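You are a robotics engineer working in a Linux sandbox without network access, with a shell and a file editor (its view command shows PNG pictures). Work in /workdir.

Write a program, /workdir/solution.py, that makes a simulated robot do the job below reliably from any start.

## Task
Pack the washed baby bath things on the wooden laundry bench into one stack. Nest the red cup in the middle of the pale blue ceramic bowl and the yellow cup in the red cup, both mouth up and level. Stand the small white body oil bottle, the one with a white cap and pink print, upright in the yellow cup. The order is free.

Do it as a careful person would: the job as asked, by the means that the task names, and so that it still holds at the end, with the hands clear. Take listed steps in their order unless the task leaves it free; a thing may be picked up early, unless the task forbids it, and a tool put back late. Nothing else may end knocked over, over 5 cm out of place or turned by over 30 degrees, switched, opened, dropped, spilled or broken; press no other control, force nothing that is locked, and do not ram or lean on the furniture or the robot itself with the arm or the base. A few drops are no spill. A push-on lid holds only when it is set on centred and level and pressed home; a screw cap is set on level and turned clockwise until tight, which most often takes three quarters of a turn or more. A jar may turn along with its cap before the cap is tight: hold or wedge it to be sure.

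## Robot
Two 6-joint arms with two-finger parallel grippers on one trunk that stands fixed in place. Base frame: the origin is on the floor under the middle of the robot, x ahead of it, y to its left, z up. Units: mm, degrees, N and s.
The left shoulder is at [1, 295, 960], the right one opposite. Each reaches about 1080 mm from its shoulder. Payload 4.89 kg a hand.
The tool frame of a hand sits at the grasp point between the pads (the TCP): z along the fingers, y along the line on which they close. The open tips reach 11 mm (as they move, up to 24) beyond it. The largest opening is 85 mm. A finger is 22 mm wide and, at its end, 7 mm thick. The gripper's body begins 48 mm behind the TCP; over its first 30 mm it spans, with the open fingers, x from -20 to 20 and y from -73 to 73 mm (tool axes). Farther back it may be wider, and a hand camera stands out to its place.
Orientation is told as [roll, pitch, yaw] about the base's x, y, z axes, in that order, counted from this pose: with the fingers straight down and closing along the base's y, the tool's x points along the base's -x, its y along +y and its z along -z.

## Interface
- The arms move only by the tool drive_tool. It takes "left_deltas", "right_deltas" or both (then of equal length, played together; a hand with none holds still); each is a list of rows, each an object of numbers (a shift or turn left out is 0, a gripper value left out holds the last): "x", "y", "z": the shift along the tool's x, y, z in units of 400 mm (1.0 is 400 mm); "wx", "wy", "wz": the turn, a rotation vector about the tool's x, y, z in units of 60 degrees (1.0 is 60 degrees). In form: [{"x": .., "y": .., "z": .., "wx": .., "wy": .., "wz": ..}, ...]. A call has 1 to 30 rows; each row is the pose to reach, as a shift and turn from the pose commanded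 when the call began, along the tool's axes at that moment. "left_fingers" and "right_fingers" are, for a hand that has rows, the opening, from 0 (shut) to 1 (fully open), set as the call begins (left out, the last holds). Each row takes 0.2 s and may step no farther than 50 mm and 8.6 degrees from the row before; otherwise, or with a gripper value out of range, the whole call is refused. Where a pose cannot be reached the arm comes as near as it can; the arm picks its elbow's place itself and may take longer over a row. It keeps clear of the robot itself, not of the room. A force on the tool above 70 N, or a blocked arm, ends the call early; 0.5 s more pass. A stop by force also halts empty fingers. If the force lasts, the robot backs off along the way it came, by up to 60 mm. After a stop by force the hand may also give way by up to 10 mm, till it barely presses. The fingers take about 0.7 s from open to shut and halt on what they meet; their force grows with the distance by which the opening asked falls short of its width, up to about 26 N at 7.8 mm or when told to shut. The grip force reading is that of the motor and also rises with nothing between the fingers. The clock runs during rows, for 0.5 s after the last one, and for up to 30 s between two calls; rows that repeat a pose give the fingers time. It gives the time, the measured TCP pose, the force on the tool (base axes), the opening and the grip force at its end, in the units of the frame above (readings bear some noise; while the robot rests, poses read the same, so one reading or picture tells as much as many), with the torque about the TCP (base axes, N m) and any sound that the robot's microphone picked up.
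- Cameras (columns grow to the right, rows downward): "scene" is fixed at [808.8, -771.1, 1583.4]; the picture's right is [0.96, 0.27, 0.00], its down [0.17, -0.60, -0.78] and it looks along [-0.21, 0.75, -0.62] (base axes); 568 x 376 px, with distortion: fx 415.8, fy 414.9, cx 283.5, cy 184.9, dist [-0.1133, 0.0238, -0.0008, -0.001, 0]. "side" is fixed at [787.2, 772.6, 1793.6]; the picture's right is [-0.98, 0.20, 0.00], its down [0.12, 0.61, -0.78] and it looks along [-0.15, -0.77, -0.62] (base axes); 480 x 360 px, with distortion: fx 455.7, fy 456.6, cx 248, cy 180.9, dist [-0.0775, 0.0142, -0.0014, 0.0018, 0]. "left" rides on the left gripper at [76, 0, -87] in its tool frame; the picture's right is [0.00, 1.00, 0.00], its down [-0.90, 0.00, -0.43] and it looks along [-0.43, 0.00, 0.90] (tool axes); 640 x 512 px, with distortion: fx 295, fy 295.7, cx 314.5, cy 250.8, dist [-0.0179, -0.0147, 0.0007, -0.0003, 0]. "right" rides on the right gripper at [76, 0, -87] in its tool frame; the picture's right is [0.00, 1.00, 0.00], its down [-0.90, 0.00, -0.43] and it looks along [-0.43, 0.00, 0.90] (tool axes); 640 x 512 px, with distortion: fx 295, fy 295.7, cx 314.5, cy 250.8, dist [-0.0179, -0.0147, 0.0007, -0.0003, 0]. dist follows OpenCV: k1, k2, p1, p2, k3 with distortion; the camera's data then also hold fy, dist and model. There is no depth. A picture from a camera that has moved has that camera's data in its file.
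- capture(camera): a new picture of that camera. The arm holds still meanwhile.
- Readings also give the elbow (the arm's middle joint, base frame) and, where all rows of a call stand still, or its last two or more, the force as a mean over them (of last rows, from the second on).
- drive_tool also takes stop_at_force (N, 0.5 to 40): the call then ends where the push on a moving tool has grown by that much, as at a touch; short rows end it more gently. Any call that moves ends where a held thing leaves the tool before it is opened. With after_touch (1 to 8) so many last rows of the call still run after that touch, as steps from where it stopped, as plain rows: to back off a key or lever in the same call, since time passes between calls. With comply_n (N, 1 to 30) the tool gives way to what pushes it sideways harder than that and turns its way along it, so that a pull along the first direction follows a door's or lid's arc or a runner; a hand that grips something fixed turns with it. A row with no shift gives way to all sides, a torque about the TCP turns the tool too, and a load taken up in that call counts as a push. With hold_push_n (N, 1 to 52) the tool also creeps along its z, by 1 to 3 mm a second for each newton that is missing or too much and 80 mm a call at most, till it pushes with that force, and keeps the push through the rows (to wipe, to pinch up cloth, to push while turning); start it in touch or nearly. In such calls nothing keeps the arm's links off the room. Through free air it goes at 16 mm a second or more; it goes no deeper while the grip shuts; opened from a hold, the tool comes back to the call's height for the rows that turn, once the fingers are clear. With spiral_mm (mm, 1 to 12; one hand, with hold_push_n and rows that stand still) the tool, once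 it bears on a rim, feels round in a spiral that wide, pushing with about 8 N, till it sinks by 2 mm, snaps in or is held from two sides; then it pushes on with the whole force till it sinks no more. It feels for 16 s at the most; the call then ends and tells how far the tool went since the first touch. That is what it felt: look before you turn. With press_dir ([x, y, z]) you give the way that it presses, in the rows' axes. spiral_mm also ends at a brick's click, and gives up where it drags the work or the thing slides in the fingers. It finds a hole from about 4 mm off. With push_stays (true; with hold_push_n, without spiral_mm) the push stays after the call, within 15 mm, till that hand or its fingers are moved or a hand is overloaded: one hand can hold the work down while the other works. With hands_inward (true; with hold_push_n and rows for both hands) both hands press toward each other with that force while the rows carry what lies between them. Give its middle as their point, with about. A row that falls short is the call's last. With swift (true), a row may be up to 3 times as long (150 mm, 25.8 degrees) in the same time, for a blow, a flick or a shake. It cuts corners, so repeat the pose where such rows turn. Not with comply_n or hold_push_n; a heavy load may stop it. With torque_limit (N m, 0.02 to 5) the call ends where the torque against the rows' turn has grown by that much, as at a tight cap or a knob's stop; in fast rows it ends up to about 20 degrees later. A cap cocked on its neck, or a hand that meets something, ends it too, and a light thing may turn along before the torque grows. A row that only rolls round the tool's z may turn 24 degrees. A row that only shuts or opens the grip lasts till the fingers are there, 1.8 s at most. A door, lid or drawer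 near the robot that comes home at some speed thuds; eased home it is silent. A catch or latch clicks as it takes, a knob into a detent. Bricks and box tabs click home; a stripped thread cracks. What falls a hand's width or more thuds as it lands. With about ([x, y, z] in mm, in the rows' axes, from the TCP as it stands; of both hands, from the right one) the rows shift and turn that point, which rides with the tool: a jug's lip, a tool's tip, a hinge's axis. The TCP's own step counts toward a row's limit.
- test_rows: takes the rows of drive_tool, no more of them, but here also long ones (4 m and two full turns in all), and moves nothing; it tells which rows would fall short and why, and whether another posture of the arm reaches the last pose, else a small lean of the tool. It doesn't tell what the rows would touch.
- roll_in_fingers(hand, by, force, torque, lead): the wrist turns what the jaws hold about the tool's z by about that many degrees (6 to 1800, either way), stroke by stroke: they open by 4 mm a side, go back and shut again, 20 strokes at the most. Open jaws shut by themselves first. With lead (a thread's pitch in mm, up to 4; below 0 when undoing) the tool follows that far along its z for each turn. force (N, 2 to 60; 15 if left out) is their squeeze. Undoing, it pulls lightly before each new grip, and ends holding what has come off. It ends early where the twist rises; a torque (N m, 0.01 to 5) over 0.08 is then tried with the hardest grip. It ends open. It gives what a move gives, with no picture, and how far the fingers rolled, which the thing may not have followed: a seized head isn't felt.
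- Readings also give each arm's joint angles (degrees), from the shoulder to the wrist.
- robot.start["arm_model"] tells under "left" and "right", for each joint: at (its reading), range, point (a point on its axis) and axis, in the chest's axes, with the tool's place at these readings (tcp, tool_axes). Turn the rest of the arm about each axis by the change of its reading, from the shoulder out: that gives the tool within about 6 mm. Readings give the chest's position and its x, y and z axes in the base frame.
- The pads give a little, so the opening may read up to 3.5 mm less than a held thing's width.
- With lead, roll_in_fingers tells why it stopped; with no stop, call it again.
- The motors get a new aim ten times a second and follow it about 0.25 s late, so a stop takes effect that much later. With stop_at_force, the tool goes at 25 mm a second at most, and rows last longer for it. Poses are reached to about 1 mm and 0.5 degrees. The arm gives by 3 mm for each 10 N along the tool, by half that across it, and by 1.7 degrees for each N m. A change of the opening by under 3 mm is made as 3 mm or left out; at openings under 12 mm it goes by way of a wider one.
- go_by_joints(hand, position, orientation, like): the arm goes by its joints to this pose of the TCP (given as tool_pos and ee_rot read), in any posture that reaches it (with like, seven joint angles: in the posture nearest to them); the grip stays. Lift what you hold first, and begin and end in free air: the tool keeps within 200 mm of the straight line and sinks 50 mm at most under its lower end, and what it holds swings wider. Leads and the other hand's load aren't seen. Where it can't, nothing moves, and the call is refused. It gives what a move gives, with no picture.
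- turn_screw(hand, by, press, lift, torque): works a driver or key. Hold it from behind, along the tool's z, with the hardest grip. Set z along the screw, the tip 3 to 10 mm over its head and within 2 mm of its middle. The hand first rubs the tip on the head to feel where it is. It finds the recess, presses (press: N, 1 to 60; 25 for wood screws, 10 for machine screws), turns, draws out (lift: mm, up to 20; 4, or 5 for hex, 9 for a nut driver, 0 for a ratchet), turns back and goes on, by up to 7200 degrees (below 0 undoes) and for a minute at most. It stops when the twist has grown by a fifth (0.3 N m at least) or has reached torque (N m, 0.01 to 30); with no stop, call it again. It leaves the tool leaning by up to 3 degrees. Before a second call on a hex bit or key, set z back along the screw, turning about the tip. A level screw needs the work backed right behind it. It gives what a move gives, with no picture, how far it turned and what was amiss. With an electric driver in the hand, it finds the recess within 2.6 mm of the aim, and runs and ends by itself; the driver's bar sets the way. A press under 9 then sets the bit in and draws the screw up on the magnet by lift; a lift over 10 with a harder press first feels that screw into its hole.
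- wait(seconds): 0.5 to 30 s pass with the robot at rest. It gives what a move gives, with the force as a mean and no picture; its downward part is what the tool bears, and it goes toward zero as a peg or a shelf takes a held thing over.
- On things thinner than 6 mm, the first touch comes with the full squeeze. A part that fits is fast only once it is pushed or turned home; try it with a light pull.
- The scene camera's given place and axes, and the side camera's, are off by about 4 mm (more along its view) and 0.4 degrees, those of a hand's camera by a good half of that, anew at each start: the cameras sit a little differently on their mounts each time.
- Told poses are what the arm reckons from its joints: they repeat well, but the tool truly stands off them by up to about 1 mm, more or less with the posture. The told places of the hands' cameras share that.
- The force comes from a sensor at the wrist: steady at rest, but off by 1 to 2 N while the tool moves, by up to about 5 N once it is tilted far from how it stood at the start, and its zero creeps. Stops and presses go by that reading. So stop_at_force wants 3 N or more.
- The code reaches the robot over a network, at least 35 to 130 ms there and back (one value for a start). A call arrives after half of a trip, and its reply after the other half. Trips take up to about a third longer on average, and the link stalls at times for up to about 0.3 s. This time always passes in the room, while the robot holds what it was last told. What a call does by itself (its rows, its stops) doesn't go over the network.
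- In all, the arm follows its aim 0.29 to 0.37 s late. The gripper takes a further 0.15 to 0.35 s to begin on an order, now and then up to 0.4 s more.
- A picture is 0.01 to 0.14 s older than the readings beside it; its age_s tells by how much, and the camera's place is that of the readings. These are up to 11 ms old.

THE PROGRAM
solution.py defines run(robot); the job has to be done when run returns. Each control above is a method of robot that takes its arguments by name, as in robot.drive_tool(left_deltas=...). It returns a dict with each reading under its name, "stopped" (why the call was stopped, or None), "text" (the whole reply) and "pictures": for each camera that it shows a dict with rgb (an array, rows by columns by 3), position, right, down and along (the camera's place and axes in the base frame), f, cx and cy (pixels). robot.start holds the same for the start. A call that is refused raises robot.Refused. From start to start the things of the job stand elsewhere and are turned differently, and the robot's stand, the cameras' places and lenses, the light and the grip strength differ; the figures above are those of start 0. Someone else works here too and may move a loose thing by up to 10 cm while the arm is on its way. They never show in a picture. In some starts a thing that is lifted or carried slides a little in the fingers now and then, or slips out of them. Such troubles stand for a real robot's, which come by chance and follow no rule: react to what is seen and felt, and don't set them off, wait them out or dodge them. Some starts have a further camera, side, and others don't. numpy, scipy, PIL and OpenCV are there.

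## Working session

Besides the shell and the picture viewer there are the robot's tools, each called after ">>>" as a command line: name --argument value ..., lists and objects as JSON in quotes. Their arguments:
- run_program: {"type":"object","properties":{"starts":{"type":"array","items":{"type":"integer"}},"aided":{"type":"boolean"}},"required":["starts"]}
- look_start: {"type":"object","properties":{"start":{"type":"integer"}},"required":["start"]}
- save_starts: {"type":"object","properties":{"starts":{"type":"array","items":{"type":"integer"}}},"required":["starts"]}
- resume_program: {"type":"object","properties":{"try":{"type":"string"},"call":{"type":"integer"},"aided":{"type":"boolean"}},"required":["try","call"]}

Start 0 reads:
t: 0.0
left_tool_pos: [467.3, 80.8, 1186.5]
left_ee_rot: [0.0, 0.0, 0.0]
left_force: [0.0, 0.0, 0.0]
left_torque: [0.0, 0.0, 0.0]
left_opening: 85.3
left_finger_force: 0.1
left_joint angles: [25.1, 3.1, 0.0, 80.4, 83.5, 90.0, 25.1]
left_elbow: [78.0, 404.0, 1384.1]
right_tool_pos: [548.1, -355.9, 1210.6]
right_ee_rot: [0.0, 0.0, 0.0]
right_force: [0.0, 0.0, 0.0]
right_torque: [0.0, 0.0, 0.0]
right_opening: 85.3
right_finger_force: 0.1
right_joint angles: [-8.3, -1.7, 0.0, 81.7, 80.1, 90.0, -8.3]
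right_elbow: [49.0, -411.0, 1385.1]
chest position: [-0.1, -0.1, 960.0]
chest axes: [[1.0, 0.0, 0.0], [0.0, 1.0, 0.0], [0.0, 0.0, 1.0]]
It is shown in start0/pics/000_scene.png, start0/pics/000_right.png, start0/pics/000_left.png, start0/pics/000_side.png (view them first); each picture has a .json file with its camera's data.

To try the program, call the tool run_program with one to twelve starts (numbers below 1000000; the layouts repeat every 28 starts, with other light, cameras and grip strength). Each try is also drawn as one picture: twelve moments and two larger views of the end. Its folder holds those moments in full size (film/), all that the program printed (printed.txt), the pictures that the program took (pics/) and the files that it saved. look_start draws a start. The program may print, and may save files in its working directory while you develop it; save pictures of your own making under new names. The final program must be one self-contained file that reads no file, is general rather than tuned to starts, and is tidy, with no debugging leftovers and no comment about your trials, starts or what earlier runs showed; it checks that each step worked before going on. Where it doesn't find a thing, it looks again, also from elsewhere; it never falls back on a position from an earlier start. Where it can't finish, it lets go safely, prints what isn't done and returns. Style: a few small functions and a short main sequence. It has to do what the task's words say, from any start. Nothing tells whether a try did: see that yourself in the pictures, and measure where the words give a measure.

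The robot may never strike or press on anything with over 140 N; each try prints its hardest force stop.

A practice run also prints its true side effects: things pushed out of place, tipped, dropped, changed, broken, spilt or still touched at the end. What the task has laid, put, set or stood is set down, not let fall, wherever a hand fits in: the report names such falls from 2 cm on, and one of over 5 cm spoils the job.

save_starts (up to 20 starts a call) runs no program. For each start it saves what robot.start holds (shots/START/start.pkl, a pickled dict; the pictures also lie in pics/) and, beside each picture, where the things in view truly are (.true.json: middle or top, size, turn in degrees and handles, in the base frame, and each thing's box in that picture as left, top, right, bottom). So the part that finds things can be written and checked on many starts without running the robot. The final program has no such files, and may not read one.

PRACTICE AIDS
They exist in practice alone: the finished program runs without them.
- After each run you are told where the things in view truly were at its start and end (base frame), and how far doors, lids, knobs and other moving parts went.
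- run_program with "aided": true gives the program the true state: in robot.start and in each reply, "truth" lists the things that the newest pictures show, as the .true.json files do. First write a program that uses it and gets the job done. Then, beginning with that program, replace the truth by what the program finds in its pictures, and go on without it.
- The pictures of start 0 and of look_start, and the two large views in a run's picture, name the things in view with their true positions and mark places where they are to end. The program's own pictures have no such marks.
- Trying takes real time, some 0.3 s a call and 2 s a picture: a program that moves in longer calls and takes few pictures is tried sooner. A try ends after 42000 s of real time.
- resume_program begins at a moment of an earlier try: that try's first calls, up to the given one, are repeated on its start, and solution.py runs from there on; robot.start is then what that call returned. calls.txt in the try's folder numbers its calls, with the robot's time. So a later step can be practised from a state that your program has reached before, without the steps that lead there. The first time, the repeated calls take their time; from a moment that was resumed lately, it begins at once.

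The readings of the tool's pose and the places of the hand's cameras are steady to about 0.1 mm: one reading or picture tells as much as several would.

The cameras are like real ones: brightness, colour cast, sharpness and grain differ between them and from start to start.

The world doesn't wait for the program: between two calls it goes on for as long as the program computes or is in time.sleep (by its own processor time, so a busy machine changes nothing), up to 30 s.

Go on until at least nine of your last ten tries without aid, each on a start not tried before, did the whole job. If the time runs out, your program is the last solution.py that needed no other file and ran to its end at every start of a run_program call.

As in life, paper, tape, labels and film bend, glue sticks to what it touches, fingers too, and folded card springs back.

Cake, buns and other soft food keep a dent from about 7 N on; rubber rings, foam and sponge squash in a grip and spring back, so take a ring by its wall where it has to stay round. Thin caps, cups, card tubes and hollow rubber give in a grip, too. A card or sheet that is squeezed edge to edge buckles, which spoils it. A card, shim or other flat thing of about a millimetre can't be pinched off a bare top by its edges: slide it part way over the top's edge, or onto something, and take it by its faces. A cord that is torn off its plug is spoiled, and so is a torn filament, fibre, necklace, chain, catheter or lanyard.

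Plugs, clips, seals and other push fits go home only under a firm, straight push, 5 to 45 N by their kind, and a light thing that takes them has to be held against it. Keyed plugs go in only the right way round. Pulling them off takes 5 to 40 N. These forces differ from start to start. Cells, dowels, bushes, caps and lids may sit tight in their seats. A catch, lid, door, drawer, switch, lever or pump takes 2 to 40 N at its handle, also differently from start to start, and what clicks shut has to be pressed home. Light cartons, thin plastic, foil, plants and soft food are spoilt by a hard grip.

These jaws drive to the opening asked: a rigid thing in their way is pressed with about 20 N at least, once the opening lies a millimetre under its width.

```bash
cd /workdir; ls -laR . | head -50; cat start0/pics/*.json; nproc; python3 -c "import cv2, scipy, numpy; print(cv2.__version__, scipy.__version__, numpy.__version__)"
```

```text
.:
total 16
drwxr-xr-x  4 agent agent 4096 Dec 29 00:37 .
drwxr-xr-x 22 root  root  4096 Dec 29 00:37 ..
drwxr-xr-x  2 agent agent 4096 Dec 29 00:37 pics
drwxr-xr-x  3 agent agent 4096 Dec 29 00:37 start0

./pics:
total 8
drwxr-xr-x 2 agent agent 4096 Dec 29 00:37 .
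drwxr-xr-x 4 agent agent 4096 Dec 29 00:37 ..

./start0:
total 12
drwxr-xr-x 3 agent agent 4096 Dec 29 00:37 .
drwxr-xr-x 4 agent agent 4096 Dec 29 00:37 ..
drwxr-xr-x 2 agent agent 4096 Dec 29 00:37 pics

./start0/pics:
total 1520
drwxr-xr-x 2 agent agent   4096 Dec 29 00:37 .
drwxr-xr-x 3 agent agent   4096 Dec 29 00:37 ..
-rw-r--r-- 1 agent agent    274 Jan  1  1970 000_left.json
-rw-r--r-- 1 agent agent 426331 Jan  1  1970 000_left.png
-rw-r--r-- 1 agent agent    274 Jan  1  1970 000_right.json
-rw-r--r-- 1 agent agent 445237 Jan  1  1970 000_right.png
-rw-r--r-- 1 agent agent    275 Jan  1  1970 000_scene.json
-rw-r--r-- 1 agent agent 373255 Jan  1  1970 000_scene.png
-rw-r--r-- 1 agent agent    274 Jan  1  1970 000_side.json
-rw-r--r-- 1 agent agent 277927 Jan  1  1970 000_side.png
{"position": [390.9, 80.1, 1273.4], "right": [0.0003, 1.0, -0.0006], "down": [0.9032, -0.0001, 0.4293], "along": [0.4293, -0.0007, -0.9032], "f": 295.0, "cx": 314.5, "cy": 250.8, "fy": 295.7, "dist": [-0.0179, -0.0147, 0.0007, -0.0003, 0], "model": "radial", "age_s": 0.042}{"position": [472.3, -355.2, 1298.3], "right": [0.0007, 1.0, -0.0002], "down": [0.903, -0.0005, 0.4297], "along": [0.4297, -0.0005, -0.903], "f": 295.0, "cx": 314.5, "cy": 250.8, "fy": 295.7, "dist": [-0.0179, -0.0147, 0.0007, -0.0003, 0], "model": "radial", "age_s": 0.047}{"position": [808.8, -771.1, 1583.4], "right": [0.9636, 0.2675, 0.0], "down": [0.1665, -0.5997, -0.7827], "along": [-0.2094, 0.7542, -0.6224], "f": 415.8, "cx": 283.5, "cy": 184.9, "fy": 414.9, "dist": [-0.1133, 0.0238, -0.0008, -0.001, 0], "model": "radial", "age_s": 0.039}{"position": [787.2, 772.6, 1793.6], "right": [-0.9806, 0.1959, 0.0], "down": [0.122, 0.6108, -0.7823], "along": [-0.1533, -0.7671, -0.6229], "f": 455.7, "cx": 248.0, "cy": 180.9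, "fy": 456.6, "dist": [-0.0775, 0.0142, -0.0014, 0.0018, 0], "model": "radial", "age_s": 0.032}2
4.12.0 1.16.1 2.3.5
```

View /workdir/start0/pics/000_scene.png

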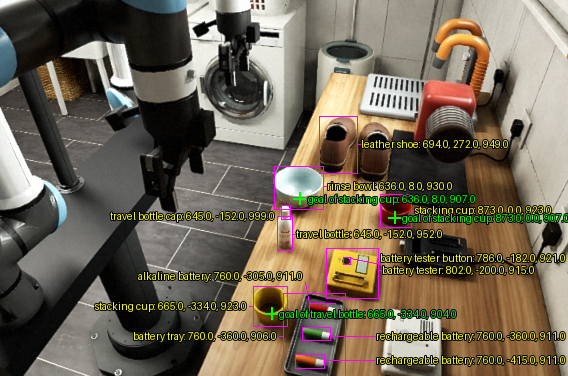

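View /workdir/start0/pics/000_right.png

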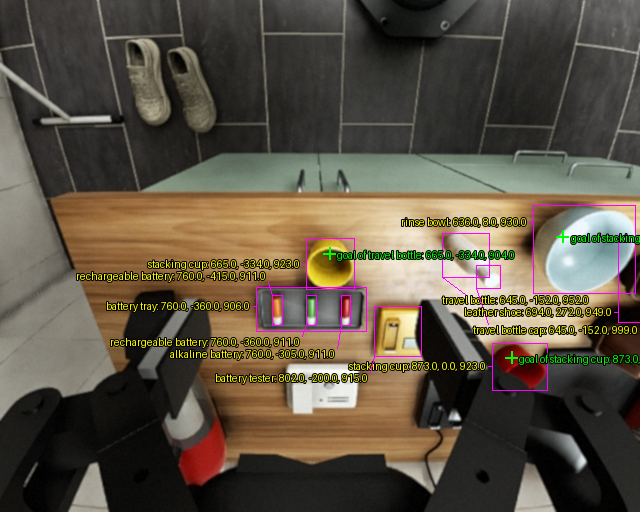

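View /workdir/start0/pics/000_left.png

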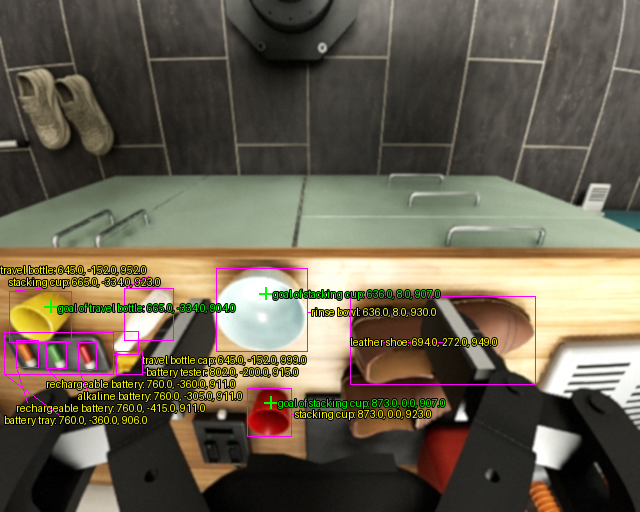

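View /workdir/start0/pics/000_side.png

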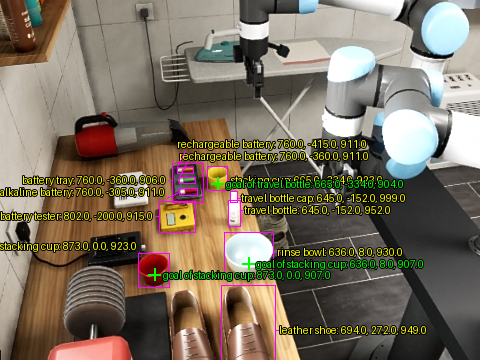

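>>> save_starts --starts '[0,1,2,3,4,5,6,7,8,9,10,11,12,13,14,15,16,17,18,19]'

```text
shots/0: start.pkl, pics/000_scene.true.json, pics/000_right.true.json, pics/000_left.true.json, pics/000_side.true.json
shots/1: start.pkl, pics/000_scene.true.json, pics/000_right.true.json, pics/000_left.true.json, pics/000_side.true.json
shots/2: start.pkl, pics/000_scene.true.json, pics/000_right.true.json, pics/000_left.true.json, pics/000_side.true.json
shots/3: start.pkl, pics/000_scene.true.json, pics/000_right.true.json, pics/000_left.true.json, pics/000_side.true.json
shots/4: start.pkl, pics/000_scene.true.json, pics/000_right.true.json, pics/000_left.true.json, pics/000_side.true.json
shots/5: start.pkl, pics/000_scene.true.json, pics/000_right.true.json, pics/000_left.true.json, pics/000_side.true.json
shots/6: start.pkl, pics/000_scene.true.json, pics/000_right.true.json, pics/000_left.true.json, pics/000_side.true.json
shots/7: start.pkl, pics/000_scene.true.json, pics/000_right.true.json, pics/000_left.true.json, pics/000_side.true.json
shots/8: start.pkl, pics/000_scene.true.json, pics/000_right.true.json, pics/000_left.true.json, pics/000_side.true.json
shots/9: start.pkl, pics/000_scene.true.json, pics/000_right.true.json, pics/000_left.true.json, pics/000_side.true.json
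shots/10: start.pkl, pics/000_scene.true.json, pics/000_right.true.json, pics/000_left.true.json, pics/000_side.true.json
shots/11: start.pkl, pics/000_scene.true.json, pics/000_right.true.json, pics/000_left.true.json, pics/000_side.true.json
shots/12: start.pkl, pics/000_scene.true.json, pics/000_right.true.json, pics/000_left.true.json, pics/000_side.true.json
shots/13: start.pkl, pics/000_scene.true.json, pics/000_right.true.json, pics/000_left.true.json, pics/000_side.true.json
shots/14: start.pkl, pics/000_scene.true.json, pics/000_right.true.json, pics/000_left.true.json, pics/000_side.true.json
shots/15: start.pkl, pics/000_scene.true.json, pics/000_right.true.json, pics/000_left.true.json, pics/000_side.true.json
shots/16: start.pkl, pics/000_scene.true.json, pics/000_right.true.json, pics/000_left.true.json, pics/000_side.true.json
shots/17: start.pkl, pics/000_scene.true.json, pics/000_right.true.json, pics/000_left.true.json, pics/000_side.true.json
shots/18: start.pkl, pics/000_scene.true.json, pics/000_right.true.json, pics/000_left.true.json, pics/000_side.true.json
shots/19: start.pkl, pics/000_scene.true.json, pics/000_right.true.json, pics/000_left.true.json, pics/000_side.true.json
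```

```bash
cd /workdir; ls shots/0 shots/0/pics; cat shots/0/pics/000_scene.true.json; python3 -c "
import pickle
d=pickle.load(open('shots/0/start.pkl','rb'))
for k,v in d.items():
    if k=='pictures':
        for c,p in v.items(): print(c,{a:(b if a!='rgb' else b.shape) for a,b in p.items()})
    else: print(k,repr(v))
"
```

```text
shots/0:
pics
start.pkl

shots/0/pics:
000_left.json
000_left.png
000_left.true.json
000_right.json
000_right.png
000_right.true.json
000_scene.json
000_scene.png
000_scene.true.json
000_side.json
000_side.png
000_side.true.json
{"time_s": 0.0, "things": [{"name": "stacking cup", "centre": [873.0, 0.0, 923.0], "size": [74.0, 70.0, 45.0], "yaw": 177.0, "tilt": 0, "foot_top_z": [900.0, 945.0], "box": [380, 194, 411, 227]}, {"name": "rinse bowl", "centre": [636.0, 8.0, 930.0], "size": [120.0, 120.0, 61.0], "yaw": -23.0, "tilt": 0, "foot_top_z": [900.0, 961.0], "box": [274, 166, 323, 209]}, {"name": "stacking cup", "centre": [665.0, -334.0, 923.0], "size": [64.0, 61.0, 45.0], "yaw": 70.0, "tilt": 0, "foot_top_z": [900.0, 945.0], "box": [253, 286, 287, 326]}, {"name": "travel bottle", "centre": [645.0, -152.0, 952.0], "size": [32.0, 32.0, 105.0], "yaw": 17.0, "tilt": 0, "foot_top_z": [900.0, 1005.0], "box": [277, 216, 292, 250]}, {"name": "yellow cup", "top": [665.0, -334.0, 904.0], "size": [36.0, 36.0], "yaw": 70.0}, {"name": "travel bottle cap", "centre": [645.0, -152.0, 999.0], "size": [18.0, 18.0, 21.0], "yaw": 17.0, "tilt": 0, "foot_top_z": [989.0, 1010.0], "box": [281, 205, 290, 219]}, {"name": "rechargeable battery", "centre": [760.0, -360.0, 911.0], "size": [14.0, 13.0, 50.0], "yaw": -90.0, "tilt": 90, "foot_top_z": [904.0, 917.0], "box": [302, 327, 330, 340]}, {"name": "alkaline battery", "centre": [760.0, -305.0, 911.0], "size": [14.0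, 13.0, 50.0], "yaw": -90.0, "tilt": 90, "foot_top_z": [904.0, 917.0], "box": [309, 303, 335, 316]}, {"name": "rechargeable battery", "centre": [760.0, -415.0, 911.0], "size": [14.0, 13.0, 50.0], "yaw": -90.0, "tilt": 90, "foot_top_z": [904.0, 917.0], "box": [295, 354, 324, 368]}, {"name": "battery tray", "centre": [760.0, -360.0, 906.0], "size": [170.0, 80.0, 12.0], "yaw": -90.0, "tilt": 0, "foot_top_z": [900.0, 912.0], "box": [283, 293, 345, 384]}, {"name": "leather shoe", "centre": [694.0, 272.0, 949.0], "size": [94.0, 276.0, 99.0], "yaw": 2.0, "tilt": 0, "foot_top_z": [900.0, 999.0], "box": [319, 116, 357, 173]}, {"name": "battery tester button", "centre": [786.0, -182.0, 921.0], "handles": [[786.0, -182.0, 924.0]], "moves": "slides", "axis": [0.0, 0.0, -1.0], "now": -0.0, "shut_open": [0.0, 3.0], "box": [343, 257, 350, 264]}, {"name": "battery tester", "centre": [802.0, -200.0, 915.0], "size": [100.0, 95.0, 31.0], "yaw": -90.0, "tilt": 0, "foot_top_z": [900.0, 931.0], "box": [326, 248, 378, 298]}]}stopped None
text 't: 0.0\nleft_tool_pos: [467.3, 80.8, 1186.5]\nleft_ee_rot: [0.0, 0.0, 0.0]\nleft_force: [0.0, 0.0, 0.0]\nleft_torque: [0.0, 0.0, 0.0]\nleft_opening: 85.3\nleft_finger_force: 0.1\nleft_joint angles: [25.1, 3.1, 0.0, 80.4, 83.5, 90.0, 25.1]\nleft_elbow: [78.0, 404.0, 1384.1]\nright_tool_pos: [548.1, -355.9, 1210.6]\nright_ee_rot: [0.0, 0.0, 0.0]\nright_force: [0.0, 0.0, 0.0]\nright_torque: [0.0, 0.0, 0.0]\nright_opening: 85.3\nright_finger_force: 0.1\nright_joint angles: [-8.3, -1.7, 0.0, 81.7, 80.1, 90.0, -8.3]\nright_elbow: [49.0, -411.0, 1385.1]\nchest position: [-0.1, -0.1, 960.0]\nchest axes: [[1.0, 0.0, 0.0], [0.0, 1.0, 0.0], [0.0, 0.0, 1.0]]'
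t 0.0
left_tool_pos [467.3, 80.8, 1186.5]
left_ee_rot [0.0, 0.0, 0.0]
left_force [0.0, 0.0, 0.0]
left_torque [0.0, 0.0, 0.0]
left_opening 85.3
left_finger_force 0.1
left_joint angles [25.1, 3.1, 0.0, 80.4, 83.5, 90.0, 25.1]
left_elbow [78.0, 404.0, 1384.1]
right_tool_pos [548.1, -355.9, 1210.6]
right_ee_rot [0.0, 0.0, 0.0]
right_force [0.0, 0.0, 0.0]
right_torque [0.0, 0.0, 0.0]
right_opening 85.3
right_finger_force 0.1
right_joint angles [-8.3, -1.7, 0.0, 81.7, 80.1, 90.0, -8.3]
right_elbow [49.0, -411.0, 1385.1]
chest position [-0.1, -0.1, 960.0]
chest axes [[1.0, 0.0, 0.0], [0.0, 1.0, 0.0], [0.0, 0.0, 1.0]]
scene {'position': array([ 808.8, -771.1, 1583.4]), 'right': array([0.9636, 0.2675, 0.    ]), 'down': array([ 0.1665, -0.5997, -0.7827]), 'along': array([-0.2094,  0.7542, -0.6224]), 'f': 415.8, 'cx': 283.5, 'cy': 184.9, 'fy': 414.9, 'dist': array([-0.1133,  0.0238, -0.0008, -0.001 ,  0.    ]), 'model': 'radial', 'age_s': 0.039, 'rgb': (376, 568, 3)}
right {'position': array([ 472.3, -355.2, 1298.3]), 'right': array([ 7.e-04,  1.e+00, -2.e-04]), 'down': array([ 9.030e-01, -5.000e-04,  4.297e-01]), 'along': array([ 4.297e-01, -5.000e-04, -9.030e-01]), 'f': 295.0, 'cx': 314.5, 'cy': 250.8, 'fy': 295.7, 'dist': array([-0.0179, -0.0147,  0.0007, -0.0003,  0.    ]), 'model': 'radial', 'age_s': 0.047, 'rgb': (512, 640, 3)}
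left {'position': array([ 390.9,   80.1, 1273.4]), 'right': array([ 3.e-04,  1.e+00, -6.e-04]), 'down': array([ 9.032e-01, -1.000e-04,  4.293e-01]), 'along': array([ 4.293e-01, -7.000e-04, -9.032e-01]), 'f': 295.0, 'cx': 314.5, 'cy': 250.8, 'fy': 295.7, 'dist': array([-0.0179, -0.0147,  0.0007, -0.0003,  0.    ]), 'model': 'radial', 'age_s': 0.042, 'rgb': (512, 640, 3)}
side {'position': array([ 787.2,  772.6, 1793.6]), 'right': array([-0.9806,  0.1959,  0.    ]), 'down': array([ 0.122 ,  0.6108, -0.7823]), 'along': array([-0.1533, -0.7671, -0.6229]), 'f': 455.7, 'cx': 248.0, 'cy': 180.9, 'fy': 456.6, 'dist': array([-0.0775,  0.0142, -0.0014,  0.0018,  0.    ]), 'model': 'radial', 'age_s': 0.032, 'rgb': (360, 480, 3)}
arm_model {'left': {'at': [25.13, 3.12, 0.0, 80.41, 83.54, 89.99, 25.12], 'range': [[-170.0, 170.0], [-95.0, 112.0], [0.0, 0.0], [2.0, 164.0], [-66.0, 273.0], [-170.0, 170.0], [-175.0, 175.0]], 'point': [[60.0, 420.0, 0.0], [1.4, 295.1, 0.0], [1.4, 295.1, 0.0], [78.0, 403.8, 424.4], [430.7, 238.4, 468.5], [376.7, 123.4, 468.5], [467.3, 81.0, 368.5]], 'axis': [[0.0, 0.0, -1.0], [0.4246, 0.9054, 0.0], [0.0, 0.0, 0.0], [0.4246, 0.9054, 0.0], [-0.4246, -0.9054, 0.0], [0.9054, -0.4246, 0.0001], [0.0, 0.0002, 1.0]], 'slides': [False, False, False, False, False, False, False], 'tcp': [467.3, 80.9, 226.5], 'tool_axes': [[-1.0, 0.0, 0.0], [0.0, 1.0, -0.0002], [0.0, -0.0002, -1.0]]}, 'right': {'at': [-8.32, -1.69, 0.0, 81.73, 80.07, 89.98, -8.3], 'range': [[-170.0, 170.0], [-95.0, 112.0], [0.0, 0.0], [2.0, 164.0], [-66.0, 273.0], [-170.0, 170.0], [-175.0, 175.0]], 'point': [[60.0, -420.0, 0.0], [80.0, -283.5, 0.0], [80.0, -283.5, 0.0], [48.6, -411.3, 424.8], [430.7, -467.1, 492.6], [449.0, -341.5, 492.6], [548.0, -355.9, 392.6]], 'axis': [[0.0, 0.0, 1.0], [0.1447, 0.9895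, 0.0], [0.0, 0.0, 0.0], [0.1447, 0.9895, 0.0], [-0.1447, -0.9895, 0.0], [-0.9895, 0.1447, -0.0005], [0.0005, 0.0003, -1.0]], 'slides': [False, False, False, False, False, False, False], 'tcp': [548.1, -355.9, 250.6], 'tool_axes': [[-1.0, 0.0004, -0.0005], [0.0004, 1.0, 0.0003], [0.0005, 0.0003, -1.0]]}}
```

>>> save_starts --starts '[20,21,22,23,24,25,26,27,28,29,30,31,32,33,34,35,36,37,38,39]'

```text
shots/20: start.pkl, pics/000_scene.true.json, pics/000_right.true.json, pics/000_left.true.json, pics/000_side.true.json
shots/21: start.pkl, pics/000_scene.true.json, pics/000_right.true.json, pics/000_left.true.json, pics/000_side.true.json
shots/22: start.pkl, pics/000_scene.true.json, pics/000_right.true.json, pics/000_left.true.json, pics/000_side.true.json
shots/23: start.pkl, pics/000_scene.true.json, pics/000_right.true.json, pics/000_left.true.json, pics/000_side.true.json
shots/24: start.pkl, pics/000_scene.true.json, pics/000_right.true.json, pics/000_left.true.json, pics/000_side.true.json
shots/25: start.pkl, pics/000_scene.true.json, pics/000_right.true.json, pics/000_left.true.json, pics/000_side.true.json
shots/26: start.pkl, pics/000_scene.true.json, pics/000_right.true.json, pics/000_left.true.json, pics/000_side.true.json
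shots/27: start.pkl, pics/000_scene.true.json, pics/000_right.true.json, pics/000_left.true.json, pics/000_side.true.json
shots/28: start.pkl, pics/000_scene.true.json, pics/000_right.true.json, pics/000_left.true.json, pics/000_side.true.json
shots/29: start.pkl, pics/000_scene.true.json, pics/000_right.true.json, pics/000_left.true.json, pics/000_side.true.json
shots/30: start.pkl, pics/000_scene.true.json, pics/000_right.true.json, pics/000_left.true.json, pics/000_side.true.json
shots/31: start.pkl, pics/000_scene.true.json, pics/000_right.true.json, pics/000_left.true.json, pics/000_side.true.json
shots/32: start.pkl, pics/000_scene.true.json, pics/000_right.true.json, pics/000_left.true.json, pics/000_side.true.json
shots/33: start.pkl, pics/000_scene.true.json, pics/000_right.true.json, pics/000_left.true.json, pics/000_side.true.json
shots/34: start.pkl, pics/000_scene.true.json, pics/000_right.true.json, pics/000_left.true.json, pics/000_side.true.json
shots/35: start.pkl, pics/000_scene.true.json, pics/000_right.true.json, pics/000_left.true.json, pics/000_side.true.json
shots/36: start.pkl, pics/000_scene.true.json, pics/000_right.true.json, pics/000_left.true.json, pics/000_side.true.json
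shots/37: start.pkl, pics/000_scene.true.json, pics/000_right.true.json, pics/000_left.true.json, pics/000_side.true.json
shots/38: start.pkl, pics/000_scene.true.json, pics/000_right.true.json, pics/000_left.true.json, pics/000_side.true.json
shots/39: start.pkl, pics/000_scene.true.json, pics/000_right.true.json, pics/000_left.true.json, pics/000_side.true.json
```

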